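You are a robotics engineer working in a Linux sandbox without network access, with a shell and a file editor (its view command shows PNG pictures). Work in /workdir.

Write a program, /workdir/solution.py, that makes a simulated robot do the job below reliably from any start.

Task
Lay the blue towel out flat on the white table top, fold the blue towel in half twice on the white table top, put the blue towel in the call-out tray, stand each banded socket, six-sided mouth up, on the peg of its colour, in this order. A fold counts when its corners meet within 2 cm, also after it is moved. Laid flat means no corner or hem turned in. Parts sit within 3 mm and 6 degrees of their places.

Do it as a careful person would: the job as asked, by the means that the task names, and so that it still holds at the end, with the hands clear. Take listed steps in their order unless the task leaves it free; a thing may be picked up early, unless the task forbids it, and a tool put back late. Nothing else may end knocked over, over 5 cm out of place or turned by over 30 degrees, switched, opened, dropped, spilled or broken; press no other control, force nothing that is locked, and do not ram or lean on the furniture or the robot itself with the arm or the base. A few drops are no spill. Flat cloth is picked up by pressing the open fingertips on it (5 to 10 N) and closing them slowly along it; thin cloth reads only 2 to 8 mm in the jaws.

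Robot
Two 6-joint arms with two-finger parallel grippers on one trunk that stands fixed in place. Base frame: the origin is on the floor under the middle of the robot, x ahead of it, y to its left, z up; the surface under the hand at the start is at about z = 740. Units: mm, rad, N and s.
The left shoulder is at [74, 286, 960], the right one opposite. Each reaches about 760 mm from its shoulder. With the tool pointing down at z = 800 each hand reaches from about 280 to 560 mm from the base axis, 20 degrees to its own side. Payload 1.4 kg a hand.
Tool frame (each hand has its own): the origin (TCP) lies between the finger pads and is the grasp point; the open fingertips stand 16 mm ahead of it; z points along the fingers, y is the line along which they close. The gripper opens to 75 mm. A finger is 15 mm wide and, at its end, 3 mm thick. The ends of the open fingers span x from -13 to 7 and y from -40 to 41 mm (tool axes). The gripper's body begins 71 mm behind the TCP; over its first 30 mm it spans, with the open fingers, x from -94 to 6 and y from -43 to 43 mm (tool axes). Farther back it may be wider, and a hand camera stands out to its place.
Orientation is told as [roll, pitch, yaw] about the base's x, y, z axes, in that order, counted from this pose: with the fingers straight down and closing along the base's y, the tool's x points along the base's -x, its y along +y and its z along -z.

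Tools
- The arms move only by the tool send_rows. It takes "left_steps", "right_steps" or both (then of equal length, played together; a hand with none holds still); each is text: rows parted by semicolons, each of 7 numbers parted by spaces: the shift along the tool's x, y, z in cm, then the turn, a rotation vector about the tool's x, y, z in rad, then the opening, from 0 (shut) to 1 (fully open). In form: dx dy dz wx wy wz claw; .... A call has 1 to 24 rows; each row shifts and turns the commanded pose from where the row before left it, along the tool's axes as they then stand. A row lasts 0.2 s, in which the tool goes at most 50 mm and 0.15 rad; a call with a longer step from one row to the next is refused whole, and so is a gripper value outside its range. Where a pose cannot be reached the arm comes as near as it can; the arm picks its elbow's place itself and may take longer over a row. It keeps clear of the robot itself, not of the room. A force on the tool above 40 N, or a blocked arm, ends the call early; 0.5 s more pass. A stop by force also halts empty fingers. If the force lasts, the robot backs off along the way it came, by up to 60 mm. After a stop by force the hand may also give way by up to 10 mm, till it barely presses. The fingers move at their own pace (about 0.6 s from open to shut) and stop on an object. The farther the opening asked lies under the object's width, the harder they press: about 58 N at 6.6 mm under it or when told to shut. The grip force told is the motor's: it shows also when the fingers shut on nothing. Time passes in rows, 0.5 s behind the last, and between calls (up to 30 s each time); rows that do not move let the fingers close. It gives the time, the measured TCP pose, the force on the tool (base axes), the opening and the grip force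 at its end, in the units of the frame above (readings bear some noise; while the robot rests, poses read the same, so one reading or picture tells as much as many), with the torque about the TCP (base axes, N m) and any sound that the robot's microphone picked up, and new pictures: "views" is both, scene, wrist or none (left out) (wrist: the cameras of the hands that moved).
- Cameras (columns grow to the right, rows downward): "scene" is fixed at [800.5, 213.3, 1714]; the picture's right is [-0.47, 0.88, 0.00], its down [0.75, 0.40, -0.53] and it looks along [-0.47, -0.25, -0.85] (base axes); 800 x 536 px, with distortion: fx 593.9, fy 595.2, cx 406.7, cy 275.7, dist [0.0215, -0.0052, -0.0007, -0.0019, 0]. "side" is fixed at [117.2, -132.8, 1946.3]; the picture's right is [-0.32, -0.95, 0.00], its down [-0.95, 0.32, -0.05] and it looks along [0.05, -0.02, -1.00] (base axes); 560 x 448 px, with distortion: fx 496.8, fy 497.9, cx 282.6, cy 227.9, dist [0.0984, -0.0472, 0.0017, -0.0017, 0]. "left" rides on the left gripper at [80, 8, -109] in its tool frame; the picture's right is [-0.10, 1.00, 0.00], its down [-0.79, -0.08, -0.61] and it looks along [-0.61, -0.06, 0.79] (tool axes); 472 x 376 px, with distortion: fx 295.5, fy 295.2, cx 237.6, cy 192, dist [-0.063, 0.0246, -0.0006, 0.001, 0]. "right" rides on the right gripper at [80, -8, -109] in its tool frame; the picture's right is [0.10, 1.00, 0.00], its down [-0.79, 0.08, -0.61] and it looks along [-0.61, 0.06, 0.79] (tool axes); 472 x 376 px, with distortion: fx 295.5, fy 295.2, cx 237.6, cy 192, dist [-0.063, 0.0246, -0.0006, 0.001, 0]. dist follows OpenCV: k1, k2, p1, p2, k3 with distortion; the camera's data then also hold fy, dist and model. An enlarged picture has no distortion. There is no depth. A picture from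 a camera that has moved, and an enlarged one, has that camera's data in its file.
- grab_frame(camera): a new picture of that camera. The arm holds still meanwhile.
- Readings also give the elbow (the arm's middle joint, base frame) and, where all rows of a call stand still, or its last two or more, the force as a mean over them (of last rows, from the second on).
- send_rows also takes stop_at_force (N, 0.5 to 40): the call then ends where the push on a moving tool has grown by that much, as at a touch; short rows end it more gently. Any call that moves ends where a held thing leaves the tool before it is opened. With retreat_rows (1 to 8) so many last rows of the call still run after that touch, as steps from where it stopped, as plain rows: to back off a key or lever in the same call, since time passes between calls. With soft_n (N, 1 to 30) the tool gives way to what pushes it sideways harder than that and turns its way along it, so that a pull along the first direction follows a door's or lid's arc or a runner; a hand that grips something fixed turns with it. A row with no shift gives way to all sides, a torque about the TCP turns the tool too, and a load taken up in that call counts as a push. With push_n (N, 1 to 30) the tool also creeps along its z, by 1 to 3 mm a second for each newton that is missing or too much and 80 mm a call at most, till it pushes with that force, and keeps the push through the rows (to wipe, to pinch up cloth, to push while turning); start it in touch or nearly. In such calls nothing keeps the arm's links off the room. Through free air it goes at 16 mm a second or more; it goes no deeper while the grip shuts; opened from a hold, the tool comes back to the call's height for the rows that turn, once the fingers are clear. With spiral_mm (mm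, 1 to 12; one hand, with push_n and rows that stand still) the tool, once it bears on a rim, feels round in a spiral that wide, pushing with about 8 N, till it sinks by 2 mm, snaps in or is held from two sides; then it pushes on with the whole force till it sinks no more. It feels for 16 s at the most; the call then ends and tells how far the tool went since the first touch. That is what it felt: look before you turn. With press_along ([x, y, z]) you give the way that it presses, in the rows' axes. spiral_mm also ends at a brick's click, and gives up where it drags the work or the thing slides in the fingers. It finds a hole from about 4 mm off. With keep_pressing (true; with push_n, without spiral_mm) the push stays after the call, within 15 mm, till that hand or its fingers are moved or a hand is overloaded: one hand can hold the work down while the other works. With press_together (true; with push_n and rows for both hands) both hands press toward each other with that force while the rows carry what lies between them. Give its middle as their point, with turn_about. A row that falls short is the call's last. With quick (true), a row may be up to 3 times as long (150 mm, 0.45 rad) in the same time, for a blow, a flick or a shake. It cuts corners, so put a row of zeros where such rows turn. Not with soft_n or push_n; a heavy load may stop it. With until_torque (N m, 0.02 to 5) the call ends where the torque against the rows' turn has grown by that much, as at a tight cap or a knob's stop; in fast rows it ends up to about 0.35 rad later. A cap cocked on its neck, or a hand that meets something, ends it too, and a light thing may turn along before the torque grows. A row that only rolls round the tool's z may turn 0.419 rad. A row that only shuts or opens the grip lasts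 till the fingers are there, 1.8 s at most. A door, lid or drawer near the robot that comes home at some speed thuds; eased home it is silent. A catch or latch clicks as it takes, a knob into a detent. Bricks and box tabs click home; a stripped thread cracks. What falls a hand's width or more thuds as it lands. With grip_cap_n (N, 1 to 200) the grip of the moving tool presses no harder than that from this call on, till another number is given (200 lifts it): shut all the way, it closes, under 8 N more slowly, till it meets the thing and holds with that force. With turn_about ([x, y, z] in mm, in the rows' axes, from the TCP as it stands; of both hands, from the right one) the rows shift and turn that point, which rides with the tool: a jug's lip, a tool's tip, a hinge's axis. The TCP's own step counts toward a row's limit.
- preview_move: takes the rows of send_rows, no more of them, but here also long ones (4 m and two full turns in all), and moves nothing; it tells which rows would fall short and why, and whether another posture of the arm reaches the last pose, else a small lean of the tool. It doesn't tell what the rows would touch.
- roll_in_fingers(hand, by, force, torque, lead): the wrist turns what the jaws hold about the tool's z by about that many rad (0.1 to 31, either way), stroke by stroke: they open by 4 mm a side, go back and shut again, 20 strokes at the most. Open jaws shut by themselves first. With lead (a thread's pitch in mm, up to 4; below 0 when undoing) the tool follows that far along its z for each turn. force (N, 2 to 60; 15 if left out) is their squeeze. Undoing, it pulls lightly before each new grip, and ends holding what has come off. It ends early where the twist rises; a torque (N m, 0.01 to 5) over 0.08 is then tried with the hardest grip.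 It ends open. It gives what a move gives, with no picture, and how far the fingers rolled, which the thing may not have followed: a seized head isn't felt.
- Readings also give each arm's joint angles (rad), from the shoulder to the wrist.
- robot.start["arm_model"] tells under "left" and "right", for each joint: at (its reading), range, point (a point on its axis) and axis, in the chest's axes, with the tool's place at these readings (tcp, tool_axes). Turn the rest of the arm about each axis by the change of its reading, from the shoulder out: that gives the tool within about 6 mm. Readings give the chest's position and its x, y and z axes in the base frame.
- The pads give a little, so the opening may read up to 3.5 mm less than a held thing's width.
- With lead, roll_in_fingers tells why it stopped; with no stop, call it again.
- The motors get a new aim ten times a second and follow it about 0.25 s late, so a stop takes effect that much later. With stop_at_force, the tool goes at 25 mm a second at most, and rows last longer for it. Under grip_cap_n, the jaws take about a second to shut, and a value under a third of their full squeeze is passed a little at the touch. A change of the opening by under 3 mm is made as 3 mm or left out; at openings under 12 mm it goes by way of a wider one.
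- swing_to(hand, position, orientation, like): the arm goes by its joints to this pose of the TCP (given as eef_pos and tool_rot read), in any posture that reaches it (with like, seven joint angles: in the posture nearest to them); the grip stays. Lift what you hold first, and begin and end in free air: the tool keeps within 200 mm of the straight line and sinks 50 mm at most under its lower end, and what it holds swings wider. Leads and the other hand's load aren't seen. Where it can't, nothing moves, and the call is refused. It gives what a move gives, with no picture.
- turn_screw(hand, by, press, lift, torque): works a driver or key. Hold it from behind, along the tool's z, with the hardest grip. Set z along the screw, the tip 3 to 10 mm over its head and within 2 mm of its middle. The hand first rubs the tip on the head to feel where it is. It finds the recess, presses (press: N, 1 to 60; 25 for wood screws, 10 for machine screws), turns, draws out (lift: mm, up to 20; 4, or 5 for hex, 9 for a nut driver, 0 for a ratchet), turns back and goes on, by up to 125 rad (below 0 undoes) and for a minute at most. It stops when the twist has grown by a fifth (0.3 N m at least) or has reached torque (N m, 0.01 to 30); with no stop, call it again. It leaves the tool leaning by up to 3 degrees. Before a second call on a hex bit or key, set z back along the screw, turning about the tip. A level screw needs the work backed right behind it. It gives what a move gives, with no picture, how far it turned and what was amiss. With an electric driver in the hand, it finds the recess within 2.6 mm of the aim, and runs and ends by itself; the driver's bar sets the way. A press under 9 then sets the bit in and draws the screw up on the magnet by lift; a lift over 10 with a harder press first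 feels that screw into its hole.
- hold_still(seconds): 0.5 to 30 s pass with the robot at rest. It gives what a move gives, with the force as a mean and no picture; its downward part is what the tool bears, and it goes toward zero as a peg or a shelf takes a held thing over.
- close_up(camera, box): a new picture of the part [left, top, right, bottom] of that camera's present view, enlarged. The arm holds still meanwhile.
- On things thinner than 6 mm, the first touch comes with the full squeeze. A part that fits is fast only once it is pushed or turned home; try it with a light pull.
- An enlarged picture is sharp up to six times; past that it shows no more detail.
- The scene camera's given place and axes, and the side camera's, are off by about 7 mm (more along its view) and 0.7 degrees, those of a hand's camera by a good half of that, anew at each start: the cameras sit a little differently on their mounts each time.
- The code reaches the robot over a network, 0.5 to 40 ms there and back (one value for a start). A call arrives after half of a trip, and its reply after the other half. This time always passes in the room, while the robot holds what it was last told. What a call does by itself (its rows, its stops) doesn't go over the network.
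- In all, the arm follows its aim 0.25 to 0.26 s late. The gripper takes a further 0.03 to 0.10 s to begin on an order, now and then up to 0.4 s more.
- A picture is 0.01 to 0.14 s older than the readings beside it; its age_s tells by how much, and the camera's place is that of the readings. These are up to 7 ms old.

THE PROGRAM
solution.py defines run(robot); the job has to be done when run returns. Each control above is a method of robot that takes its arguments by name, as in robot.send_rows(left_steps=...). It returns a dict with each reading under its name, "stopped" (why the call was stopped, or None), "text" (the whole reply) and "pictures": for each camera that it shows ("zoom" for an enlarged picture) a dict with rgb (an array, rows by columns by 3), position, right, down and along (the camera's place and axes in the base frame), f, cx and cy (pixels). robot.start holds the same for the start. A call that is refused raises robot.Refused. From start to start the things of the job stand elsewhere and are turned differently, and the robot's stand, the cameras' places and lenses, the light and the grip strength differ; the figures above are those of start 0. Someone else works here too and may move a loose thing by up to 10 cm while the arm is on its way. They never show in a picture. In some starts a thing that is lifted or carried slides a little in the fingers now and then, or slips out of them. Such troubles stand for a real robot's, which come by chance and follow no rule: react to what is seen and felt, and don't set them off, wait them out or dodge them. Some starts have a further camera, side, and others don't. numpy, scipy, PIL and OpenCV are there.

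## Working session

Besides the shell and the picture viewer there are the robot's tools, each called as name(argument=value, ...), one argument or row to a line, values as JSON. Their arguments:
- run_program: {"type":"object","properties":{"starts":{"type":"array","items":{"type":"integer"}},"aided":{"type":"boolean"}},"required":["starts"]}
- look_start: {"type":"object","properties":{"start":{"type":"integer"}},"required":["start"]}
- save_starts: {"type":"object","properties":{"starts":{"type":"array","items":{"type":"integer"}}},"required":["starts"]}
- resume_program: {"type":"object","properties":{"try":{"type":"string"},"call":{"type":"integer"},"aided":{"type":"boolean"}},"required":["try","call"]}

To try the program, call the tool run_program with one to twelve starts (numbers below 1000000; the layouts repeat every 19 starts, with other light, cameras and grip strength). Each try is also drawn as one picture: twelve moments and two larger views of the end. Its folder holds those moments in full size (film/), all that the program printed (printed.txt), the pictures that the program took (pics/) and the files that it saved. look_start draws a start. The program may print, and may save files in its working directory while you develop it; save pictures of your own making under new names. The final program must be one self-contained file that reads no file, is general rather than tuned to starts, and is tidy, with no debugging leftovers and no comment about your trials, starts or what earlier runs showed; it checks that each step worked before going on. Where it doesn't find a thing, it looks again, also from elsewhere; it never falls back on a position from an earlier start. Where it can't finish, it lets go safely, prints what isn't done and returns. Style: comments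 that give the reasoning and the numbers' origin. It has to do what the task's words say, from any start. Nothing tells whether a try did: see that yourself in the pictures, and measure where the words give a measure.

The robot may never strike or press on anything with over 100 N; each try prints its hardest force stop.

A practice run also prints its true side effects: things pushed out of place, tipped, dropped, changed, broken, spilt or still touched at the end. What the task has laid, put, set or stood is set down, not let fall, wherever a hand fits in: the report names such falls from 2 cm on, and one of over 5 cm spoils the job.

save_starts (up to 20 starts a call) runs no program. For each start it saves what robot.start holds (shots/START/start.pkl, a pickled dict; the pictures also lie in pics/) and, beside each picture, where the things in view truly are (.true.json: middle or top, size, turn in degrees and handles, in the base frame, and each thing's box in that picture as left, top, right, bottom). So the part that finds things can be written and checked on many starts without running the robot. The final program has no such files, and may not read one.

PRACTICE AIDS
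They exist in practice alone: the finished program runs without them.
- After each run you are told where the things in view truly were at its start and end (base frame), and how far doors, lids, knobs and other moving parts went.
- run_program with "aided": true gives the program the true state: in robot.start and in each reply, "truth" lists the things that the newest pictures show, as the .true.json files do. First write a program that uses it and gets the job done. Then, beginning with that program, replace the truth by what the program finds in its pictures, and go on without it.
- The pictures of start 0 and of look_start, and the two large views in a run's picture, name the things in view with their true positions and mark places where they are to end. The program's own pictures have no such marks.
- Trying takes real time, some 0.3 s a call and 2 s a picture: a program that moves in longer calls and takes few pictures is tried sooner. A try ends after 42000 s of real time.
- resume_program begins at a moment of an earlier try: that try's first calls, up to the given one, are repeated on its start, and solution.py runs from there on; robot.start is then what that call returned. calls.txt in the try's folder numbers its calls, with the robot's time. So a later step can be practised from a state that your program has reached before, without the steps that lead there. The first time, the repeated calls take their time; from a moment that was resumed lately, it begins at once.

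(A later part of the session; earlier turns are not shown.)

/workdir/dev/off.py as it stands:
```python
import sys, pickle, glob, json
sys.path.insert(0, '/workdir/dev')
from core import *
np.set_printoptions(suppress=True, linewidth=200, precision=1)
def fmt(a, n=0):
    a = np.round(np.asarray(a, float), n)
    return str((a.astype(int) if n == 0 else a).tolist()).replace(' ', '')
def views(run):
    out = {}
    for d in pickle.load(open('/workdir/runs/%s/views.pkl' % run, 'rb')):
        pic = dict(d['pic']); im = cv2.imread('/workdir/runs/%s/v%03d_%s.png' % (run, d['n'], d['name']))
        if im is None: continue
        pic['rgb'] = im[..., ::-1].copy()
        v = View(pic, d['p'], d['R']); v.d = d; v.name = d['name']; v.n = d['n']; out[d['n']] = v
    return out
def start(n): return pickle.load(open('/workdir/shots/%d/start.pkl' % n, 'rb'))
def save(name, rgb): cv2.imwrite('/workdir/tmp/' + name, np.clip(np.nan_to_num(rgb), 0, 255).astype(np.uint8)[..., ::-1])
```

```bash
cd /workdir; cat src/62_lay.py; cat src/80_job.py
```

```text
# ----------------------------------------------------------------------------------------------
# Laying the towel out flat
# ----------------------------------------------------------------------------------------------

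BITE = 18.0      # how far over its tip a hanging corner is taken
TIP_Z = 1030.0   # just over the shoulders, where level fingers reach freely
HANG_Z = 1500.0  # from here the longest hang ends at TIP_Z
GRIP_INSET = 19.0  # from a side hem to the middle of the pinch
LONGEST_HEM_SPAN = TOWEL_LONG - 2 * 14  # hands that stand farther apart hold a diagonal
DROP = TOWEL_SHORT - HELD  # how far the towel hangs under a pinched long hem


class Laying(Cloth):
    """Hangs the towel from a long hem and draws it onto the table, till it lies flat.

    What hung lowest comes to lie cleanly. So the towel is first drawn outward, which leaves
    clean corners on the near side, and then by those toward the robot.
    """

    def __init__(self, shop):
        super().__init__(shop)
        self.known_corner = None
        self.random = np.random.default_rng(0)  # varies the choice of corner, so that a failure is not repeated

    def lay_out(self, anew):
        """Returns the flat towel's outline. With `anew`, it is not left as it lies even if that is flat."""
        lane, tries, last = self.lane, 0, None
        while not self.shop.out_of_time():
            outlines = self.survey()
            outline = outlines[0]
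            near_good, far_good = self.good_hems(outline)
            if near_good and far_good and not anew:
                return outline
            anew = False
            ends = [outline.extreme(-lane.out + way * lane.side) for way in (-1, 1)]
            if last == 'inward' and far_good and outline.area > 0.86 * TOWEL_AREA:
                self.smooth_near_hem(outline, ends)
                last = 'wiped'
                continue
            open_enough = outline.area > 0.55 * TOWEL_AREA and dist(*ends) > 0.72 * TOWEL_LONG
            grips = [self.plan_pinch(outline, hand, end, heading(ends[1] - ends[0])) for hand, end in zip(HANDS, ends)] \
                if open_enough and tries < 3 else [None]
            if all(grips):
                corners = self.likely_corners(outlines)
                sharp = all(any(dist(c.point, end) < 12 and c.trust > 0.2 for c in corners) for end in ends)
                print('near hem', fmt(ends), '%.0f' % dist(*ends), last, sharp)
                span = self.pinch_corners({hand: (end, *grip[1:]) for hand, end, grip in zip(HANDS, ends, grips)}) \
                    and self.hang(DROP + 70, taut=abs(dist(*ends) - TOWEL_LONG) < 8)
                whole_hem = span and abs(span + 2 * GRIP_INSET - TOWEL_LONG) < 25
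                tries += 0.5 if whole_hem else 1
                last = 'inward' if whole_hem and (last == 'outward' or last == 'wiped' and sharp and far_good) else 'outward'
            else:
                tries, last = 0, 'outward'
                span = self.take_any_corner(outlines) and self.take_lowest_corner() and self.take_long_hem()
            print('LAY', last, span)
            if not (span and (self.lay_inward(span) if last == 'inward' else self.lay_outward(span))):
                last = None
                self.put_down()
        raise GiveUp('the towel would not lie flat')

    def good_hems(self, outline):
        """Whether the near part and the far hem lie flat. A hem turned in makes a side short,
        a corner turned in leaves it blunt."""
        box = outline.rectangle(self.lane.side)
        short_by = np.array([TOWEL_LONG, TOWEL_SHORT] * 2) - dist(box, np.roll(box, -1, 0))
        blunt = dist(box[:, None], outline.rim).min(1)
        print('flat? short by %s area %.3f blunt %s' % (fmt(short_by), outline.area / TOWEL_AREA, fmt(blunt)))
        return (outline.area > 0.975 * TOWEL_AREA and np.abs(short_by).max() < 9 and blunt[:2].max() < 8,
                abs(short_by[2]) < 11 and blunt[2:].max() < 8)

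    def smooth_near_hem(self, outline, ends):
        """Wipes out what the pinches have left of their ridges. Near the chest, the fingers tilt to stay clear of it."""
        rig, lane, poses = self.rig, self.lane, {}
        room = np.clip(min(self.shop.edge.depth(ends).min() - 10, ((ends - lane.origin) @ lane.out).min() + 12), 0, 35)
        for hand, end in zip(HANDS, ends):
            spot = outline.pinch_spot(end, aim(heading(lane.side)), 0, INSET, self.shop.free_for_fingers)
            if spot is None:
                return
            axes = [trailing(aim(heading(lane.side), lean), lane.out, tilt) for lean in np.arange(0, 0.85, 0.1) for tilt in (0, 0.2, 0.4, 0.6)]
            R = next((R for R in axes if all(rig.room(hand, spot - step * lane.out, R) > 0.06 for step in (0, room))), None)
            poses[hand] = None if R is None else self.aim_at_corner(hand, end, spot, R, 0, INSET - 2)
            if poses[hand] is None:
                return
        if self.touch_down(poses, 0.0, WIPE_FORCE):
            self.wipe([(room / 8, 2.5, 0)] * 8)

    def likely_corners(self, outlines):
        """The first outline's corners. One that lies on the table is in the same place in all views."""
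        corners = outlines[0].corners()
        for other in outlines[1:]:
            seconds = other.corners()
            for corner in corners:
                same = [c.trust for c in seconds if dist(c.point, corner.point) < 12]
                corner.trust = (corner.trust + max(same, default=0.0)) / 2
        return corners

    def take_any_corner(self, outlines):
        """The right hand pinches what looks most like a corner; the nearer it is, the longer the towel hangs.

        What it cannot reach, the left hand takes, so as to put it down in the lane.
        """
        outline, corners = outlines[0], self.likely_corners(outlines)
        for hand in ('right', 'left'):
            choices = []
            for corner in corners:
                grip = self.plan_pinch(outline, hand, corner.point, heading(corner.point - outline.middle) + np.pi / 2)
                if grip:
                    known = self.known_corner is not None and dist(corner.point, self.known_corner) < 45
                    worth = corner.trust + known + dist(corner.point, outline.middle) / 300 - grip[0] / 200 + self.random.uniform(0, 0.2)
                    choices.append((worth, corner.point, *grip[1:]))
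            if choices:
                self.known_corner = None
                return self.pinch_corners({hand: max(choices, key=lambda choice: choice[0])[1:]}) and hand == 'right'
        return False

    def hanging_place(self):
        """A spot over the lane that is far enough from both shoulders for level fingers."""
        spots = np.array([self.lane.place(out, side) for out in range(100, 300, 20) for side in range(0, 400, 20)])
        cost = (np.abs(dist(spots, SHOULDER['left']) - 590) + 2 * np.maximum(320 - dist(spots, SHOULDER['right']), 0)
                + 2 * np.maximum(dist(spots, SHOULDER['right']) - 400, 0) + np.maximum(150 - self.shop.gap(spots), 0))
        return spots[cost.argmin()]

    def take_lowest_corner(self):
        """Wherever the towel hangs from, its lowest point is a corner. The left hand takes that in the air."""
        rig, place = self.rig, self.hanging_place()
        yaw = heading(place - SHOULDER['right'])
        clear = 200 if self.lane.gap(rig.tip('right')) < 30 else LONGEST_HANG
        if not self.carry({'right': [rig.within_reach('right', at_height(rig.tip('right'), TABLE_Z + clear), rig.axes('right')),
                                     (at_height(place, max(1200, TABLE_Z + clear)), aim(yaw, 1.1)), (at_height(place, HANG_Z), aim(yaw, 1.95))]}, speed=200):
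            return False
        yaw = heading(place - SHOULDER['left'])
        lowest = at_height(place, TIP_Z)
        for _ in range(4):
            rig.jaws['left'] = FULL_OPENING
            held, views = rig.tip('right'), []
            for turn, back in ((0, 220), (-0.6, 190), (0.5, 190), (0, 90)):
                lean = 1.5 if back > 100 else 1.6 + max(lowest[2] - 1020, 0) / 550
                R = aim(yaw + (-0.1 if turn > 0 else turn), lean)  # facing it from the right, the wrist would meet the post
                rig.move({'left': rig.way_to('left', lowest - back * aim(yaw + turn, lean)[:, 2], R)}, speed=240, rest=1)
                views.append(rig.look('left'))
                if turn >= 0:
                    lowest = lowest_point(views, held, lambda view, points: rig.clear_of_fingers('left', view, points))
                if lowest is None or not self.holds('right'):
                    return False
                if lowest[2] > TIP_Z + 90 and held[2] > HANG_Z - 30:  # a short hang is lowered to the left hand
                    self.carry({'right': [(held - min(lowest[2] - TIP_Z, 200) * UP, rig.axes('right'))]}, speed=150)
                    lowest = at_height(place, TIP_Z)
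                    break
            else:
                print('lowest', fmt(lowest)); true_corners()
                rig.go('left', lowest + BITE * UP + 26 * R[:, 2], R, speed=100, rest=1)
                rig.set_jaws('left', [50, 25, 0, 0, 0])
                if self.holds('left'):
                    return True
                rig.jaws['left'] = FULL_OPENING
                rig.shift('left', -130 * R[:, 2])
        return False

    def take_long_hem(self):
        """The left hand keeps its corner while the right one moves to the other end of its long hem.

        Held by a diagonal, the towel lies down as two triangles. The long hem must be the upper
        one's, since what lies on a hem stays draped over it when it is lifted; laying the towel
        outward instead puts the other triangle on top. Returns the hands' span.
        """
        rig, lane = self.rig, self.lane
        span = self.hang(DROP + 100)
        for _ in range(3):
            # Under a diagonal the side corners hang 170 to 250 mm deep.
            if not (span and self.carry(self.hem_poses(span, [(lane.depth, 290), (lane.depth, 255), (lane.depth - 150, 170), (60, 30), (40, 20)]), speed=130)):
                return None
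            self.middle = lane.place(TOWEL_SHORT / 2, span / 2)
            outline, corner = self.free_hem_end(rig.tip('right'), 0.8)
            if corner is None and span > LONGEST_HEM_SPAN:
                if not (self.carry(self.hem_poses(span, [(60, 200), (15, 290)]), speed=170)
                        and self.carry(self.hem_poses(span, [(15, 255), (170, 165), (300, 30), (320, 20)],
                                                      [(15, 255), (110, 190), (150, 110), (150, 100)]), speed=130)):
                    return None
                released = rig.tip('right')
                self.let_go(['right'])
                rig.park(['right'])
                outline, corner = self.free_hem_end(released, 0.5)
            else:
                self.let_go(['right'])
            grip = corner is not None and self.plan_pinch(outline, 'right', corner, heading(corner - rig.tip('left')))
            if not (grip and self.pinch_corners({'right': (corner, *grip[1:])})):
                break
            span = self.hang(DROP + 130)
            if not span or span < LONGEST_HEM_SPAN:
                return span
        else:
            return None
        # The kept corner is a true one. Hung from that next time, the towel comes down by a diagonal.
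        if self.carry({'left': rig.carry_poses('left', [lane.place(70, 0, 2 * SET_DOWN)], heading(lane.side))}, speed=100):
            self.known_corner = rig.tip('left')
            self.let_go(['left'])
        return None

    def free_hem_end(self, other, evidence):
        """An outline and a corner in it, away from the `other` one, from which a long hem runs uncovered to the left hand."""
        held = self.rig.tip('left')
        outlines = self.survey(park=False)
        choices = [(outline.hem_evidence(corner.point, held), corner.trust, outline, corner.point)
                   for outline in outlines for corner in outline.corners()
                   if 0.75 < np.linalg.norm(corner.point - held) / TOWEL_LONG < 1.03 and dist(corner.point, other) > 150]
        print('hem ends', ' '.join('%s %.2f %.2f' % (fmt(c[3]), c[0], c[1]) for c in choices))
        choices = [choice for choice in choices if choice[0] > evidence]
        return max(choices, key=lambda choice: choice[0] + choice[1] / 2)[2:] if choices else (None, None)

    def hang(self, up, taut=False):
        """Lifts the towel between the hands and pulls it taut. Returns their span, or None if it slipped."""
        rig = self.rig
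        span = np.linalg.norm(rig.tip('right') - rig.tip('left')) - (0 if taut else 10)
        ends = self.hem_poses(span, [(150, up)])
        rise = max(TABLE_Z + 190 - min(rig.tip(hand)[2] for hand in HANDS), 0)
        if not self.carry({hand: [rig.within_reach(hand, rig.tip(hand) + rise * UP, rig.axes(hand))] + ends[hand] for hand in HANDS}, speed=170):
            return None
        if not all(rig.reached(hand, ends[hand][0][0]) for hand in HANDS) and not self.carry(ends):
            return None
        span = span if taut else self.stretch()
        print('span', span); rig.look('scene'); true_corners()
        return span

    def stretch(self):
        """The right hand creeps away till the cloth is taut. The push is told beyond the joints'
        friction, which would set off a stop by force at once."""
        rig, span = self.rig, 0.0
        while all(map(self.holds, HANDS)):
            line = rig.tip('right') - rig.tip('left')
            if np.linalg.norm(line) < span + 12 or np.linalg.norm(line) > TOWEL_DIAGONAL:
                return np.linalg.norm(line) - 12  # this much the pull has stretched it
            span = np.linalg.norm(line)
            rig.set_jaws('right', [0] * 12, push_n=4.0, press_along=(rig.axes('right').T @ unit(line)).tolist())
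        return None

    def lay_outward(self, span):
        """The lower hem meets the table on a gentle slope, which turns it backward wherever it hangs
        between 170 and 260 mm deep. How the held hem lands does not matter."""
        last = min(self.lane.depth - 40, 290)
        if not self.carry(self.hem_poses(span, [(10, 310), (10, 265), (145, 170), (last, 75), (last - 70, 20)]), speed=130):
            return False
        self.let_go(HANDS)
        self.middle = self.lane.place(TOWEL_SHORT / 2, span / 2)
        return True

    def lay_inward(self, span):
        """Draws the towel toward the robot. The hem hangs over the pinch's ridge like a flap; sinking
        a little backward at the end turns it forward, under the leading fingertips."""
        first = self.lane.depth
        last = max(first - 290, 90)  # the near hem ends 90 mm nearer than this
        touch = first - last - 190  # the rest of the way lays the hanging length down
        way = [(first, DROP + 40), (first, DROP + 18), (first - touch, DROP - 30), (last + 40, 62), (last, 50)]
        if not self.carry(self.hem_poses(span, way), speed=130):
            return False
        down = self.hem_poses(span, [(last + 15, SET_DOWN)])
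        for hand, [(tip, R)] in down.items():  # level jaws keep the gripper's body off the chest
            lean = self.rig.least_lean(hand, [tip, tip - 60 * self.lane.out], yaw_of(R))
            down[hand] = [(tip, R if lean is None else aim(yaw_of(R), lean))]
        if not self.carry(down, speed=SLOW):
            return False
        # The fingertips press on the cloth and open, the trailing ones at rest; then they wipe the ridge flat.
        opening = PINCH_OPENING + 8
        self.rig.set_jaws(HANDS, [0] * 8, **self.pressing(HANDS, WIPE_FORCE + 0.5))
        self.wipe([(opening / 16, 0, opening * k / 8) for k in range(1, 9)] + [(5, 1.5, opening)] * 8)
        self.middle = self.lane.place(TOWEL_SHORT / 2, span / 2)
        return True


# ----------------------------------------------------------------------------------------------
# The job
# ----------------------------------------------------------------------------------------------

TIME_LIMIT = 3000.0


class Shop:
    """What is known of the workplace: the tray, the table's edge, the sockets and the towel's lane."""

    def __init__(self, rig, calibration):
        self.rig, self.rail = rig, calibration.rail
        self.edge = TableEdge(self.rail, [fitted for name, _, fitted, _ in calibration.sightings if name in HANDS]
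                              + [self.rail.seen_from(view) for view in rig.fixed.values()])
        self.sockets = {}
        self.lane = None
        self.bay_filling = 0.0
        rig.ground = self.ground

    def gap(self, points, but=None):
        """Distance on the table to the tray or the nearest socket's side."""
        gaps = [self.rail.tray_gap(points)] + [dist(points, place) - 14 for k, place in self.sockets.items() if k != but]
        return np.min(gaps, 0)

    def ground(self, points):
        """Height of what stands near the points."""
        heights = [np.where(self.rail.tray_gap(points) < 25, RAIL_Z + PEG_HEIGHT - 1, TABLE_Z)]
        heights += [np.where(dist(points, place) < 39, place[2] + HALF_LENGTH + 1, TABLE_Z) for place in self.sockets.values()]
        return np.max(heights, 0)

    def out_of_time(self):
        return self.rig.reply['clock'] > TIME_LIMIT

    def follow_tray(self):
        """Checks in the fixed cameras whether the tray has been moved, and notes its new place if so."""
        rail, fits = self.rail, []
        for name in self.rig.fixed:
            view = self.rig.look_at(name, rail.place([(x, y, 0) for x in (-140, 120) for y in (-260, 260)]))
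            score, found = search_rail(view, rail.origin, 120, rail.yaw + np.radians(np.arange(-30, 31, 3)))
            fit, shift, turn = Sight(view, found.origin).fit_rail(found, found.origin, 200)
            print('tray', name, '%.2f %.2f' % (score, fit), fmt(found.origin + shift - rail.origin, 1), '%.3f' % (found.yaw + turn - rail.yaw))
            if score > 0.2 and fit > 0.2:
                fits.append((fit, Rail(*(found.origin + shift)[:2], found.yaw + turn)))
        if fits and all(dist(found.place(PEGS), rail.place(PEGS)).max() > 6 for _, found in fits):
            self.rail = max(fits, key=lambda fit: fit[0])[1]

    def into_bay(self):
        """The bay's long axis, pointing away from the lane."""
        return self.rail.R[:, 1] * np.sign(self.rail.R[:, 1] @ (self.rail.origin - self.lane.place(0, TOWEL_LONG / 2)))

    def free_for_fingers(self, points):
        in_bay = (np.abs(self.rail.local(points) - BAY_CENTRE)[..., :2] < BAY_HALF - 15).all(-1)
        return in_bay | (self.gap(points) > 20) & (self.edge.depth(points) > 8) & (chest_gap(at_height(points, 800)) > 10)

    def is_open_table(self, points):
        """Within the lane's length and in front of the table's middle, clear of its edge and of the chest."""
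        side = (points - self.lane.origin) @ self.lane.side
        return (side < TOWEL_DIAGONAL + 30) & (self.edge.depth(points) > 15) & (self.edge.depth(points) < 620) & (points[..., 0] > CHEST[1, 0] + 5)

    def bed(self, points):
        """Height of what a thing at the points rests on: the table, the rail, or the bay's floor and what is in it."""
        on_rail = self.rail.local(points)[..., 0] < BAY_CENTRE[0] - BAY_HALF[0]
        return np.where(self.rail.tray_gap(points) > 0, TABLE_Z, np.where(on_rail, RAIL_Z, TABLE_Z + 4 + self.bay_filling))


def clear_lane(shop, sockets):
    """Chooses the towel's lane, and moves aside the sockets that the towel would sweep over."""
    sockets.survey(range(9))
    shop.lane = lane = Lane(shop.rail, shop.edge, shop.sockets.values())
    corners = [lane.place(out, side) for out in (0, lane.depth - 30) for side in (0, TOWEL_DIAGONAL)]
    corners.append(shop.rail.place(BAY_CENTRE) - BAY_HALF[1] * shop.into_bay())
    swept = cv2.convexHull(np.float32(np.vstack([Cloth(shop).survey()[0].rim, corners])[:, :2]))
    sockets.clear(lambda place, margin: -cv2.pointPolygonTest(swept, (float(place[0]), float(place[1])), True) < SOCKET_BERTH + margin)


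def let_go_safely(rig):
    """Lowers whatever is still held till it rests, and takes the hands away."""
    for hand in HANDS:
        if rig.jaws[hand] == 0 and rig.opening(hand) > 0.7:
            rig.go(hand, at_height(rig.tip(hand), min(rig.tip(hand)[2], CARRY_Z + HALF_LENGTH)), speed=100)
            rig.set_jaws(hand, [0] * 20, push_n=2.0, press_along=(rig.axes(hand).T @ -UP).tolist())
            rig.set_jaws(hand, [PINCH_OPENING] * 3)
    rig.park()


def run(robot):
    rig = Rig(robot)
    undone = 'the towel is not folded in the tray, and the sockets are not on their pegs'
    try:
        calibration = Calibration(rig)
        calibration.run()
        shop = Shop(rig, calibration)
        sockets = Sockets(shop)
        clear_lane(shop, sockets)
        Towel(shop).fold_into_tray()
        undone, shop.bay_filling = 'not all sockets are on their pegs', 10.0
        missing = sockets.stand_all()
        print('Not done: no socket stands on the peg for ' + ', '.join(missing) if missing else 'The job is done.')
    except (GiveUp, robot.Refused) as reason:
        print('Not done: %s (%s).' % (undone, reason))
    let_go_safely(rig)
```

```bash
cd /workdir; cat dev/debug.py; cat dev/p37.py; cat dev/p36.py; cat dev/q.py; cat src/45_table.py
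```

```text
# ---- dev only ----
import time, pickle
np.set_printoptions(suppress=True, linewidth=200)
def fmt(a, n=0):
    a = np.round(np.asarray(a, float), n)
    return str((a.astype(int) if n == 0 else a).tolist()).replace(' ', '')
import builtins
_log = open('log.txt', 'w') if __name__ != 'offline' else None
def print(*a, loud=False, **k):
    builtins.print(*a, file=_log, flush=True, **k)
    if loud: builtins.print(*a, **k)
class Dbg:
    cal = None
    truth = {}; n = 0; verbose = True; views = []; t0 = time.time(); rig = None
_call = Rig.call
def _dcall(self, control, **a):
    t = time.time(); r = _call(self, control, **a); Dbg.n += 1; Dbg.rig = self
    for th in r.get('truth') or []:
        Dbg.truth[th['name'] + ('_bay' if th['name'] == 'call-out tray' and 'top' in th else '')] = th
    if control == 'send_rows' and (Dbg.verbose or r['stopped']):
        hs = [h for h in HANDS if h + '_steps' in a]
        print('  #%d t%.0f' % (Dbg.n, r['clock']), 'r%d' % (a[hs[0] + '_steps'].count(';') + 1), ' | '.join('%s %s F%s o%.1f g%.0f' % (h[0], fmt(self.tip(h)), fmt(r[h + '_force']), r[h + '_opening'], r[h + '_gripper_force']) for h in hs), (r['stopped'] or '')[:110])
    return r
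Rig.call = _dcall
def _keep(f):
    def g(self, name, *a):
        v = f(self, name, *a)
        Dbg.views.append(dict(n=Dbg.n, name=name, p=v.p, R=v.R, pic={k: x for k, x in v.picture.items() if k != 'rgb'}, poses={h: self.pose(h) for h in HANDS}, truth=dict(Dbg.truth), corners=true_corners(False) if Dbg.cal and Dbg.cal.rail and 'call-out tray_bay' in Dbg.truth else None, opening={h: self.opening(h) for h in HANDS}))
        v.n = Dbg.n; cv2.imwrite('v%03d_%s.png' % (Dbg.n, name), v.rgb[..., ::-1])
        pickle.dump(Dbg.views, open('views.pkl', 'wb'))
        return v
    return g
Rig.look = _keep(Rig.look); Rig.look_at = _keep(Rig.look_at)
def true_corners(show=True):
    t = Dbg.truth.get('blue towel')
    if t is None: return None
    c = mine(t['own_corners'])
    if show: print('     towel', fmt(c), t['lies_open'], 'top', t['top_z'], 'apart', fmt(sorted(np.linalg.norm(c[i] - c[j]) for i in range(4) for j in range(i)), 0)[1:-1].split(',')[1::4])
    return c
def mine(p):
    T = Dbg.truth['call-out tray_bay']; Q = rot([0, 0, np.radians(T['yaw'] + 90)])
    return Dbg.cal.rail.place((np.asarray(p, float) - T['top']) @ Q + BAY_CENTRE)
_ci = Calibration.__init__
def _dci(self, rig):
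    _ci(self, rig); Dbg.cal = self
    for th in rig.robot.start.get('truth') or []:
        Dbg.truth[th['name'] + ('_bay' if th['name'] == 'call-out tray' and 'top' in th else '')] = th
Calibration.__init__ = _dci
def save_state(rig, cal, **more):
    pickle.dump(dict(arms={h: (a.error, a.mount) for h, a in rig.arms.items()}, fixed={n: (v.picture, v.p, v.R) for n, v in rig.fixed.items()},
        lenses={n: v.picture for n, v in rig.lenses.items()}, rail=(*cal.rail.origin[:2], cal.rail.yaw), truth=Dbg.truth, **more), open('state.pkl', 'wb'))
def load_state(robot, path, n=0):
    s = pickle.load(open(path, 'rb'))
    rig = Rig.__new__(Rig); rig.robot = robot; rig.reply = robot.start; rig.arms = {}; rig.at_rest = False
    for h in HANDS:
        a = Arm.__new__(Arm); a.hand = h; a.error, a.mount = s['arms'][h]; rig.arms[h] = a
    rig.fixed = {n: View(*v) for n, v in s['fixed'].items()}; rig.lenses = {n: View(p) for n, p in s['lenses'].items()}
    if 'left_opening' in robot.start:
        rig.jaws = {h: 0.0 if robot.start[h + '_gripper_force'] > 3 else min(75.0, robot.start[h + '_opening']) for h in HANDS}
    Dbg.truth.update(s.get('truth', {})); cal = Calibration(rig); cal.rail = Rail(*s['rail']); Dbg.n = n; Dbg.rig = rig
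    pickle.dump(s, open('state.pkl', 'wb'))
    return rig, cal, s
def restore(robot):
    """Claims the first queued experiment whose moment matches the clock."""
    import glob, os
    for f in sorted(glob.glob('/workdir/tmp/queue/*.pkl')):
        q = pickle.load(open(f, 'rb'))
        t = float(open('/workdir/runs/%s/calls.txt' % q['run']).read().split('\n')[q['call'] - 1].split()[1])
        if abs(t - robot.start['clock']) < 0.11:
            try: os.rename(f, f + '.done')
            except OSError: continue
            break
    else: raise SystemExit('nothing queued')
    rig, cal, s = load_state(robot, '/workdir/runs/%s/state.pkl' % q['run'], q['call'])
    shop = Shop.__new__(Shop); shop.rig, shop.rail = rig, cal.rail; rig.ground = shop.ground
    shop.edge = TableEdge.__new__(TableEdge); vars(shop.edge).update(s['edge'])
    shop.lane = Lane.__new__(Lane); vars(shop.lane).update(s['lane']); shop.sockets = {COLOURS.index(k) if isinstance(k, str) else k: p for k, p in s['sockets'].items()}; shop.bay_filling = 0.0
    print('EXP', q, loud=True); Q.update(q)
    return rig, shop, q
def true_sockets(): return {COLOURS.index(k.split()[0]): mine(t['centre']) for k, t in Dbg.truth.items() if 'socket' in k}
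def check_sockets(s):
    if not Dbg.truth: return
    T = true_sockets()
    print('   err', ' '.join('%s %s t%d' % (COLOURS[k][:3], fmt(s.places[k] - T[k]) if k in s.places else 'MISSING', Dbg.truth[COLOURS[k] + ' banded socket']['tilt']) for k in T if k not in s.places or np.linalg.norm(s.places[k] - T[k]) > 5 or Dbg.truth[COLOURS[k] + ' banded socket']['tilt'] > 5))
def check_one(k, centre):
    if Dbg.truth: print('   true', fmt(true_sockets()[k] - centre, 1), 't%d' % Dbg.truth[COLOURS[k] + ' banded socket']['tilt'], '#%d' % Dbg.n)
def check_held(k, move):
    if Dbg.truth: print('   would end off by', fmt(true_sockets()[k] + move - Dbg.cal.rail.place(PEGS[k]) - 15 * UP, 1))
_sv = Cloth.survey
def _dsv(self, **k):
    o = _sv(self, **k); print('survey at', Dbg.n, len(o)); true_corners(); return o
Cloth.survey = _dsv
Q = {}
def snap(t, what):
    rig = t.rig; c = np.mean([rig.tip(h) for h in HANDS if t.holds(h)] or [t.middle], 0)
    rig.look_at('scene', [at_height(c, z) + (x, y, 0) for x in (-200, 200) for y in (-260, 260) for z in (740, 850)]); print('SNAP', what, Dbg.n, end=''); true_corners()
def guarded(f):
    import traceback
    def g(robot):
        try: f(robot)
        except Exception: traceback.print_exc(file=_log); print('CRASH', ' '.join(traceback.format_exc().split('\n')[-5:])[-300:], loud=True)
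    return g
def metrics(what, t):
    c = true_corners(False)
    if c is None: return print('RES %-6s' % what, 't%.0f #%d' % (t.rig.reply['clock'], Dbg.n), loud=True)
    D = np.linalg.norm(c[:, None] - c, axis=-1)
    print('RES %-6s' % what, 't%.0f #%d' % (t.rig.reply['clock'], Dbg.n), 'open', Dbg.truth['blue towel']['lies_open'], 'd01 %.0f d23 %.0f d03 %.0f d12 %.0f d02 %.0f d13 %.0f' % (D[0, 1], D[2, 3], D[0, 3], D[1, 2], D[0, 2], D[1, 3]), loud=True)
    return D
def fold_data(t, state):
    metrics('state%d' % state, t); rig = t.rig
    if state >= 2 and Dbg.truth:
        for name in rig.fixed: rig.look_at(name, [t.middle + (x, y, 0) for x in (-150, 150) for y in (-150, 150)])
        c = true_corners(False)
        if np.ptp(c, axis=0).max() < 60:
            c = c.mean(0); hand = min(HANDS, key=lambda h: dist(c, SHOULDER[h])); yaw = heading(c - SHOULDER[hand])
            rig.move({hand: rig.way_to(hand, *rig.within_reach(hand, c + 90 * UP + 20 * toward(yaw), aim(yaw, 0.3)))}, speed=240, rest=1)
            rig.look_at(hand, c + 60 * BOX); rig.park()
        print('fold data till', Dbg.n)
# classic fold 2: scoop the left short end near its middle, carry it over to the right end
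def rel(t, what, facing, origin):
    t.rig.look_at('scene', [origin + facing * s + (x, y, z) for s in (0, 300) for x in (-120, 120) for y in (-100, 100) for z in (0, 120)])
    c = true_corners(False); D = np.linalg.norm(c[:, None] - c, axis=-1); A = np.array([facing, np.cross(facing, UP), UP])
    print('SNAP', what, Dbg.n, 'max %.0f' % D.max(), fmt((c - origin) @ A.T), 'hand', fmt(A @ (t.rig.tip('right') - origin)), 'o%.1f' % t.rig.opening('right'), loud=True)
@guarded
def run(robot):
    rig, shop, q = restore(robot); g = q.get
    t = Towel(shop); t.middle = shop.lane.place(100, TOWEL_LONG / 2)
    outline = t.survey()[0]; box = outline.rectangle(shop.lane.side)
    facing = unit(box[0] + box[3] - box[1] - box[2]); out = np.cross(facing, UP); fwd = -facing
    O, deep = g('o', 55.0), g('deep', 30.0)
    a, b = (box[k] + g('at', 0.5) * (box[j] - box[k]) for k, j in ((0, 3), (1, 2)))
    origin = at_height(box[2], TABLE_Z)
    spot = a - (deep - O / 2) * facing
    tilt = lambda o: g('t', 2.0) / max(o, 11.5)
    for turn in (-np.pi / 2, np.pi / 2):
        R = trailing(aim(heading(facing) + turn), facing, tilt(O))
        if rig.room('right', spot, R) > 0.06: break
    grip = t.aim_at(outline, {'right': (spot, R)}, 120)
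    shift = at_height(grip['right'][0] - spot, 0)
    t.close_on(grip, O, g('f', 8.0), 4.0, motion=lambda a, b: np.r_[g('k', 0.5) * (b - a) * facing, (tilt(b) - tilt(a)) * np.cross(UP, facing)])
    rel(t, 'scooped', facing, origin)
    end = b + shift + (deep + g('short', 0)) * facing; L = dist(a, b) - 2 * deep
    for name, way in g('way', [('apex', [(L / 2, 165, 0)]), ('over', [(70, 105, 0.5), (-10, 45, 0.7)]), ('down', [(0, 12, 0.7)])]):
        poses = [rig.within_reach('right', at_height(end + (L / 2 if back is None else back) * facing, TABLE_Z + up), trailing(aim(heading(facing) + turn), fwd, tr)) for back, up, tr in way]
        t.carry({'right': poses}, speed=g('v', 100), rest=2); rel(t, name, facing, origin)
    R = rig.axes('right'); ahead = 20 * R[:, 1] * np.sign(R[:, 1] @ fwd)
    rig.jaws['right'] = 40.0
    rig.shift('right', at_height(ahead, abs(ahead[2])), speed=SLOW, rest=2)
    rig.shift('right', 10 * UP - 60 * R[:, 2], speed=SLOW); rig.park()
    rel(t, 'end', facing, origin)
# from a resumed moment: carry on with the job from state Q['done']
@guarded
def run(robot):
    rig, shop, q = restore(robot)
    t = Towel(shop); t.middle = shop.lane.place(100, TOWEL_LONG / 2)
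    steps = t.fold_lengthwise, t.fold_across, t.put_in_tray
    if 'facing' in q: t.facing = toward(q['facing'])
    outline = t.survey()[0]
    for done in range(q['done'], q.get('last', 3)):
        made = steps[done](outline)
        t.put_down(); outline = t.survey()[0]
        print('STEP', done, made, loud=True); fold_data(t, done + made)
        ok = [lambda: t.is_folded(outline, TOWEL_LONG, shop.lane.side), lambda: t.is_folded(outline, PACKET_LONG, t.facing), lambda: t.is_in_tray(outline)][done]()
        print('ok', ok, loud=True)
        if not made: break
"""q.py RUN CALL "k=v,..." ... : queue experiments"""
import sys, pickle, time
for i, a in enumerate(sys.argv[3:] or ['']):
    pickle.dump(dict(run=sys.argv[1], call=int(sys.argv[2]), **eval('dict(%s)' % a)), open('/workdir/tmp/queue/%.3f_%d.pkl' % (time.time(), i), 'wb'))


# ----------------------------------------------------------------------------------------------
# The room on the table
# ----------------------------------------------------------------------------------------------

SOCKET_BERTH = 65.0  # between a socket's middle and the cloth, as the hanging towel swings and flares
LONGEST_RUN = 410.0  # the towel's width, and some 110 mm over which it is drawn smooth


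class TableEdge:
    """The table's front edge: the one long line before the tray that all views put in the same place."""

    def __init__(self, rail, views):
        """`views` have their poses in the rail's frame."""
        across, along = np.arange(-380.0, -80), np.arange(-420.0, 200, 8)
        best = (-1.0, 0.0, 0.0)
        for slant in np.arange(-0.2, 0.201, 0.01):  # the tray may stand some 10 degrees askew
            points = at_height(np.stack(np.broadcast_arrays(across + slant * along[:, None], along[:, None]), -1), TABLE_Z - RAIL_Z)
            votes = 0
            for view in views:
                light = np.log(20 + view.sample(points).mean(-1))
                slope = np.abs(ndimage.gaussian_filter1d(light, 1.5, order=1, axis=1))
                line = np.nan_to_num(np.minimum(slope, 0.015)).mean(0)
                votes = votes + ndimage.maximum_filter1d(line - ndimage.median_filter(line, 31), 5)
            votes = votes * (np.abs(across - across.mean()) < 130)  # the filters fail at the ends
            best = max(best, (votes.max(), across[votes.argmax()], slant))
        self.point = rail.place([best[1], 0, 0])
        self.inward = rail.R @ unit([1, -best[2], 0])

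    def depth(self, points):
        return (np.asarray(points, float) - self.point) @ self.inward


class Lane:
    """Where the towel is laid out: from its near left corner, `out` runs away from the robot and
    `side` to the right. The left hand holds the left end, the right hand the right end."""

    def __init__(self, rail, edge, sockets):
        x, y, yaw = (a.reshape(-1, 1) for a in np.meshgrid(np.arange(195.0, 400, 10), np.arange(-450.0, 450, 10),
                                                           np.arange(-0.6, 0.61, 0.05)))
        origin = np.c_[x, y, 0 * x + CLOTH_Z]
        out, side = np.c_[np.cos(yaw), np.sin(yaw), 0 * x], np.c_[np.sin(yaw), -np.cos(yaw), 0 * x]
        near_left, far_left = origin, origin + TOWEL_SHORT * out
        near_right, far_right = near_left + TOWEL_DIAGONAL * side, far_left + TOWEL_DIAGONAL * side
        corners = np.array([near_left, far_left, near_right, far_right])
        beside = np.abs(rail.local(corners)[..., 1]).min(0) - TRAY_Y
        one_side = np.ptp(np.sign(rail.local(corners)[..., 1]), axis=0) == 0
        # The gripper's body needs 30 mm before the chest; the hem between the hands needs none.
        passing = origin + side * np.clip((CHEST[0, 1] - y) / side[:, 1:2], 0, TOWEL_DIAGONAL)
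        fits = one_side & (beside > 45) & (edge.depth(corners).min(0) > 30) & (passing[:, 0] > CHEST[1, 0])
        # Held up, the towel may meet the table as far out as the tray and the left arm's 725 mm allow.
        runs = np.arange(TOWEL_SHORT, LONGEST_RUN, 5)[:, None, None]
        depths = TOWEL_SHORT + 5 * np.cumprod((rail.tray_gap(origin + runs * out) > 25)
                                              & (dist(origin + runs * out + 15 * side, SHOULDER['left']) < 725), 0).sum(0)
        # The near corners are pinched, which takes 100 mm more of the reach than letting go does.
        strain = np.max([dist(near_left, SHOULDER['left']) + 100, dist(far_left, SHOULDER['left']),
                         dist(near_right, SHOULDER['right']) + 60, dist(far_right, SHOULDER['right']), dist(far_left, SHOULDER['right'])], 0)
        cost = np.maximum(strain, 560) + 0.1 * strain - depths + 60 * np.abs(yaw[:, 0]) + 1e4 * ~fits
        for socket in sockets:  # one that stands in the way has to be moved first
            cost = cost + 8 * (self.gap_of(socket - origin, out, side) < SOCKET_BERTH)
        best = cost.argmin()
        if not fits[best]:
            raise GiveUp('there is no room on the table to lay the towel out')
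        self.origin, self.out, self.side, self.depth = origin[best], out[best], side[best], depths[best]

    @staticmethod
    def gap_of(offset, out, side):
        u, v = (offset * out).sum(-1), (offset * side).sum(-1)
        return np.hypot(u - np.clip(u, 0, TOWEL_SHORT), v - np.clip(v, 0, TOWEL_DIAGONAL))

    def gap(self, points):
        return self.gap_of(points - self.origin, self.out, self.side)

    def place(self, out, side, height=0.0):
        return self.origin + out * self.out + side * self.side + height * UP
```

```bash
cd /workdir; cat dev/mock.py | head -60; sed -n 1,152p src/10_geometry.py | grep -v '^$' | head -140
```

```text
"""Kinematic mock: exercises the towel's code paths and checks reach, for any saved start."""
from off import *
import core, time, builtins
LOG = []
core.fmt = fmt; core.Q = {}
for n in ('check_sockets', 'check_one', 'check_held', 'snap', 'true_corners', 'fold_data'): setattr(core, n, lambda *a: None)
core.print = lambda *a, **k: LOG.append(' '.join(map(str, a)))
class Refused(Exception): pass
class Robot:
    Refused = Refused
    def __init__(s, n): s.start = start(n); s.r = {k: v for k, v in s.start.items() if k != 'pictures'}; s.r['stopped'] = None; s.notes = []
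    def hold_still(s, seconds): s.r['clock'] += seconds + .8; return dict(s.r)
    def send_rows(s, **a):
        paths = {}
        for h in HANDS:
            if h + '_steps' not in a: continue
            p, R = s.rig.arms[h].read(s.r); rows = np.array([[float(v) for v in r.split()] for r in a[h + '_steps'].split(';')])
            assert np.linalg.norm(rows[:, :3], axis=1).max() <= 5 and np.linalg.norm(rows[:, 3:6], axis=1).max() <= .15 and len(rows) <= 24
            paths[h] = []
            for r in rows: p = p + R @ r[:3] * 10; R = R @ rot(r[3:6]); paths[h].append((p + R @ FINGER_END, R))
            if 'push_n' in a and abs((R @ a['press_along'])[2]) > .9: p = p + UP * (TABLE_Z + 2 - (p + R @ FINGER_END)[2])
            s.r[h + '_eef_pos'] = p; s.r[h + '_tool_rot'] = Rotation.from_matrix(R @ FINGERS_DOWN).as_euler('xyz'); s.r[h + '_opening'] = max(rows[-1, 6] * 75, 3)
        for i in range(len(rows)):
            gap = s.rig.arm_gap({h: paths[h][i] for h in paths})
            room = min(s.rig.room(h, *paths[h][i]) for h in paths)
            if gap < 45 or room < 0.015:
                import traceback
                s.notes.append('%s gap %.0f room %.2f %s' % ([f.name + ':' + f.line[:38] for f in traceback.extract_stack() if f.name not in ('send_rows', 'call', 'send', 'move', 'carry', 'go', 'shift')][-1], gap, room, ''.join(h[0] + fmt(paths[h][i][0]) for h in paths if s.rig.room(h, *paths[h][i]) == room))); break
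        s.r['clock'] += .2 * len(rows) + .7
        return dict(s.r)
def things(n): return {t['name'] + ('_bay' if 'top' in t and 'tray' in t['name'] else ''): t for f in glob.glob('/workdir/shots/%d/pics/*.true.json' % n) for t in json.load(open(f))['things']}
def setup(n):
    robot = Robot(n); rig = robot.rig = Rig(robot); T = things(n); bay = T['call-out tray_bay']; yaw = np.radians(bay['yaw'] + 90)
    shop = Shop.__new__(Shop); shop.rig = rig; shop.rail = Rail(*(np.array(bay['top']) - rot([0, 0, yaw]) @ BAY_CENTRE)[:2], yaw); rig.ground = shop.ground; shop.bay_filling = 0
    top = T['white table top']; shop.edge = TableEdge.__new__(TableEdge); shop.edge.inward = toward(np.radians(top['yaw'] - 90)); shop.edge.inward *= np.sign(shop.edge.inward[0])
    shop.edge.point = np.array(top['top']) - 335 * shop.edge.inward
    shop.sockets = {COLOURS.index(k.split()[0]): np.array(t['centre']) for k, t in T.items() if 'socket' in k}
    shop.follow_tray = lambda: None; rig.poly = None; rig.T = T
    def look(name, points=None):
        rig.steady(name); v = rig.outlook(name); im = np.full(v.rgb.shape, 200, np.uint8); poly = rig.poly
        ring = np.vstack([np.linspace(a, b, 30) for a, b in zip(poly, np.roll(poly, -1, 0))])
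        if name in HANDS: ring = ring[(ring - v.p) @ v.R[:, 2] > 20]
        if len(ring) > 3: cv2.fillPoly(im, [np.int32(np.clip(v.pixels(ring), -3000, 3000) * 16)], (50, 80, 190), cv2.LINE_AA, 4)
        return View(dict(v.picture, rgb=im), v.p, v.R)
    rig.look = rig.look_at = look
    return robot, rig, shop
def rect(o, a, b): return at_height(np.array([o, o + a, o + a + b, o + b]), CLOTH_Z)
if __name__ == '__main__':
  for n in map(int, sys.argv[1:]):
    t0 = time.time(); robot, rig, shop = setup(n); out = []
    c = np.array(rig.T['blue towel']['corners']); rig.poly = at_height(cv2.boxPoints(cv2.minAreaRect(np.float32(c[:, :2]))), CLOTH_Z); first = rig.poly
    class S:
        survey = lambda s, w: None
        def clear(s, test):
            s.k = [k for k, p in shop.sockets.items() if test(p, 0)]; m = Sockets(shop); m.sights = [type('F', (), dict(clutter=lambda s, p: np.zeros(len(p))))()]
            for k in shop.sockets: m.mouths[k] = UP
            for k in s.k:
                p = m.plan(k, lambda spot: not test(spot, 15)); out.append('%s%s' % (COLOURS[k][:3], '+%.0f' % dist(p[1][0], m.places[k]) if p else 'X'))
                if p: m.places[k] = p[1][0]
    rig.park(); clear_lane(shop, S()); lane = shop.lane; t1 = time.time()
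from itertools import product
import cv2
import numpy as np
from scipy import ndimage
from scipy.optimize import least_squares, linear_sum_assignment
from scipy.spatial.transform import Rotation
HANDS = ('left', 'right')
UP = np.array([0.0, 0.0, 1.0])
TABLE_Z = 740.0  # given in the task
# ----------------------------------------------------------------------------------------------
# Geometry and the arms' kinematics
# ----------------------------------------------------------------------------------------------
def rot(v):
    """Rotation matrix of a rotation vector."""
    return cv2.Rodrigues(np.asarray(v, float))[0]
def rotvec(R):
    return Rotation.from_matrix(R).as_rotvec()
def unit(v):
    v = np.asarray(v, float)
    return v / max(np.linalg.norm(v), 1e-9)
def dist(a, b):
    """Distance on the table, heights left aside."""
    return np.hypot(*np.moveaxis(np.asarray(a, float)[..., :2] - np.asarray(b, float)[..., :2], -1, 0))
def at_height(p, z):
    p = np.asarray(p, float)
    return np.concatenate([p[..., :2], np.broadcast_to(np.asarray(z, float)[..., None], p.shape[:-1] + (1,))], -1)
def heading(v):
    return np.arctan2(v[1], v[0])
def toward(angle):
    return np.array([np.cos(angle), np.sin(angle), 0.0])
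def wrap(angle):
    return (angle + np.pi) % (2 * np.pi) - np.pi
FINGERS_DOWN = np.diag([-1.0, 1.0, -1.0])
def aim(yaw, lean=0.0):
    """Tool axes with the fingers leaning from straight down toward `yaw`; the jaws close level."""
    return rot([0, 0, yaw]) @ rot([0, -lean, 0]) @ FINGERS_DOWN
def trailing(R, forward, angle):
    """Tool axes tilted so that the fingers point back against the way that the hand goes."""
    return rot(np.cross(UP, forward) * angle) @ R
# Link lengths and joint ranges as robot.start["arm_model"] gives them. The joints are taken as
# base turn, shoulder, elbow, wrist pitch, wrist yaw and roll.
SHOULDER = {'left': np.array([60.0, 300.0, 960.0]), 'right': np.array([60.0, -300.0, 960.0])}
SHOULDER_OUT, UPPER_ARM, FOREARM, FOREARM_BEND, WRIST = 20.0, 264.0, 252.24, 0.2402, 74.0
WRIST_TO_TCP = np.array([43.6, 0.0, 166.5])
# The elbow is kept 0.25 rad from straight, which costs 4 mm of reach: a stretched arm cannot tell forces.
JOINT_LOW = np.array([-2.58, -1.535, FOREARM_BEND + 0.25, -1.535, -1.535, -2.059])
JOINT_HIGH = np.array([2.58, 2.059, 3.054, 1.535, 1.535, 2.059])
def chain(hand, q):
    """Places of shoulder, elbow, wrist pitch, wrist yaw and TCP, and the tool's axes."""
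    R = rot([0, 0, q[0]])
    points = [SHOULDER[hand] + R[:, 0] * SHOULDER_OUT]
    for length, pitch in ((UPPER_ARM, q[1]), (FOREARM, q[1] + q[2] - FOREARM_BEND), (WRIST, q[1] + q[2] + q[3])):
        points.append(points[-1] + length * (np.sin(pitch) * R[:, 0] + np.cos(pitch) * UP))
    R = R @ rot([0, q[1] + q[2] + q[3], 0]) @ rot([-q[4], 0, 0]) @ rot([0, 0, q[5]])
    return np.array(points + [points[-1] + R @ WRIST_TO_TCP]), R
def joints_for(hand, p, R):
    """Closed-form inverse of chain(), elbow up. Out of reach, the elbow comes out past its stop."""
    w = p - R @ WRIST_TO_TCP - SHOULDER[hand]
    turn = heading(w)
    out, side, z = toward(turn), toward(turn + np.pi / 2), R[:, 2]
    pitch = np.arctan2(z @ out, z[2]) % (2 * np.pi)
    r, h = w @ out - SHOULDER_OUT - WRIST * np.sin(pitch), w[2] - WRIST * np.cos(pitch)
    c = (r * r + h * h - UPPER_ARM ** 2 - FOREARM ** 2) / (2 * UPPER_ARM * FOREARM)
    bend = np.arccos(max(c, -1.0)) if c <= 1 else 1 - c
    shoulder = np.arctan2(r, h) - np.arctan2(FOREARM * np.sin(bend), UPPER_ARM + FOREARM * np.cos(bend))
    x0 = out * np.cos(pitch) - UP * np.sin(pitch)
    return np.array([turn, shoulder, bend + FOREARM_BEND, pitch - shoulder - bend - FOREARM_BEND,
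                     np.arcsin(np.clip(z @ side, -1, 1)), np.arctan2(R[:, 0] @ np.cross(z, x0), R[:, 0] @ x0)])
class Arm:
    """Converts between what the motors read and where the hand truly is.
    The task says that the two differ by millimetres and 2 to 6 degrees. That is modelled by a zero
    error of each joint, sag of the three pitch joints in step with the hand's lever about them,
    a shift of the whole arm and an error of the camera's mount. `error` holds these 18 numbers.
    """
    SPREAD = np.r_[0.02, 0.02, 0.02, 0.05, 0.05, 0.05,  # joint zeros, rad
                   0.02, 0.02, 0.02,                    # sag, rad per metre of lever
                   2.0, 2.0, 2.0,                       # shift, mm
                   3.0, 3.0, 4.0, 0.006, 0.006, 0.006]  # mount: "a good half" of 7 mm and 0.7 degrees
    USUAL = np.r_[np.zeros(6), 0.02, 0.02, 0.02, np.zeros(9)]
    def __init__(self, hand, start):
        self.hand = hand
        self.error = self.USUAL.copy()
        p, R = self.read(start)
        view = View(start['pictures'][hand])
        self.mount = R.T @ (view.p - p), R.T @ view.R
    def read(self, reply):
        return (np.array(reply[self.hand + '_eef_pos'], float),
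                Rotation.from_euler('xyz', reply[self.hand + '_tool_rot']).as_matrix() @ FINGERS_DOWN)
    def joint_error(self, q, error):
        points, _ = chain(self.hand, q)
        levers = (points[4] - points[:3]) @ toward(q[0]) / 1000
        return error[:6] + np.r_[0, error[6:9] * levers, 0, 0]
    def true_pose(self, q, error=None):
        error = self.error if error is None else error
        points, R = chain(self.hand, q + self.joint_error(q, error))
        return points[4] + error[9:12], R
    def motor_joints(self, p, R):
        q = joints_for(self.hand, p - self.error[9:12], R)
        return q - self.joint_error(q - self.error[:6], self.error)
    def room(self, p, R):
        """How far (rad) the nearest joint stays from its stop; below zero the pose is out of reach."""
        q = self.motor_joints(p, R)
        return min((q - JOINT_LOW).min(), (JOINT_HIGH - q).min())
    def camera_in_tool(self, error=None):
        error = self.error if error is None else error
        return self.mount[0] + error[12:15], rot(error[15:18]) @ self.mount[1]
    def camera_pose(self, q, error=None):
        p, R = self.true_pose(q, error)
        place, axes = self.camera_in_tool(error)
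        return p + R @ place, R @ axes
```

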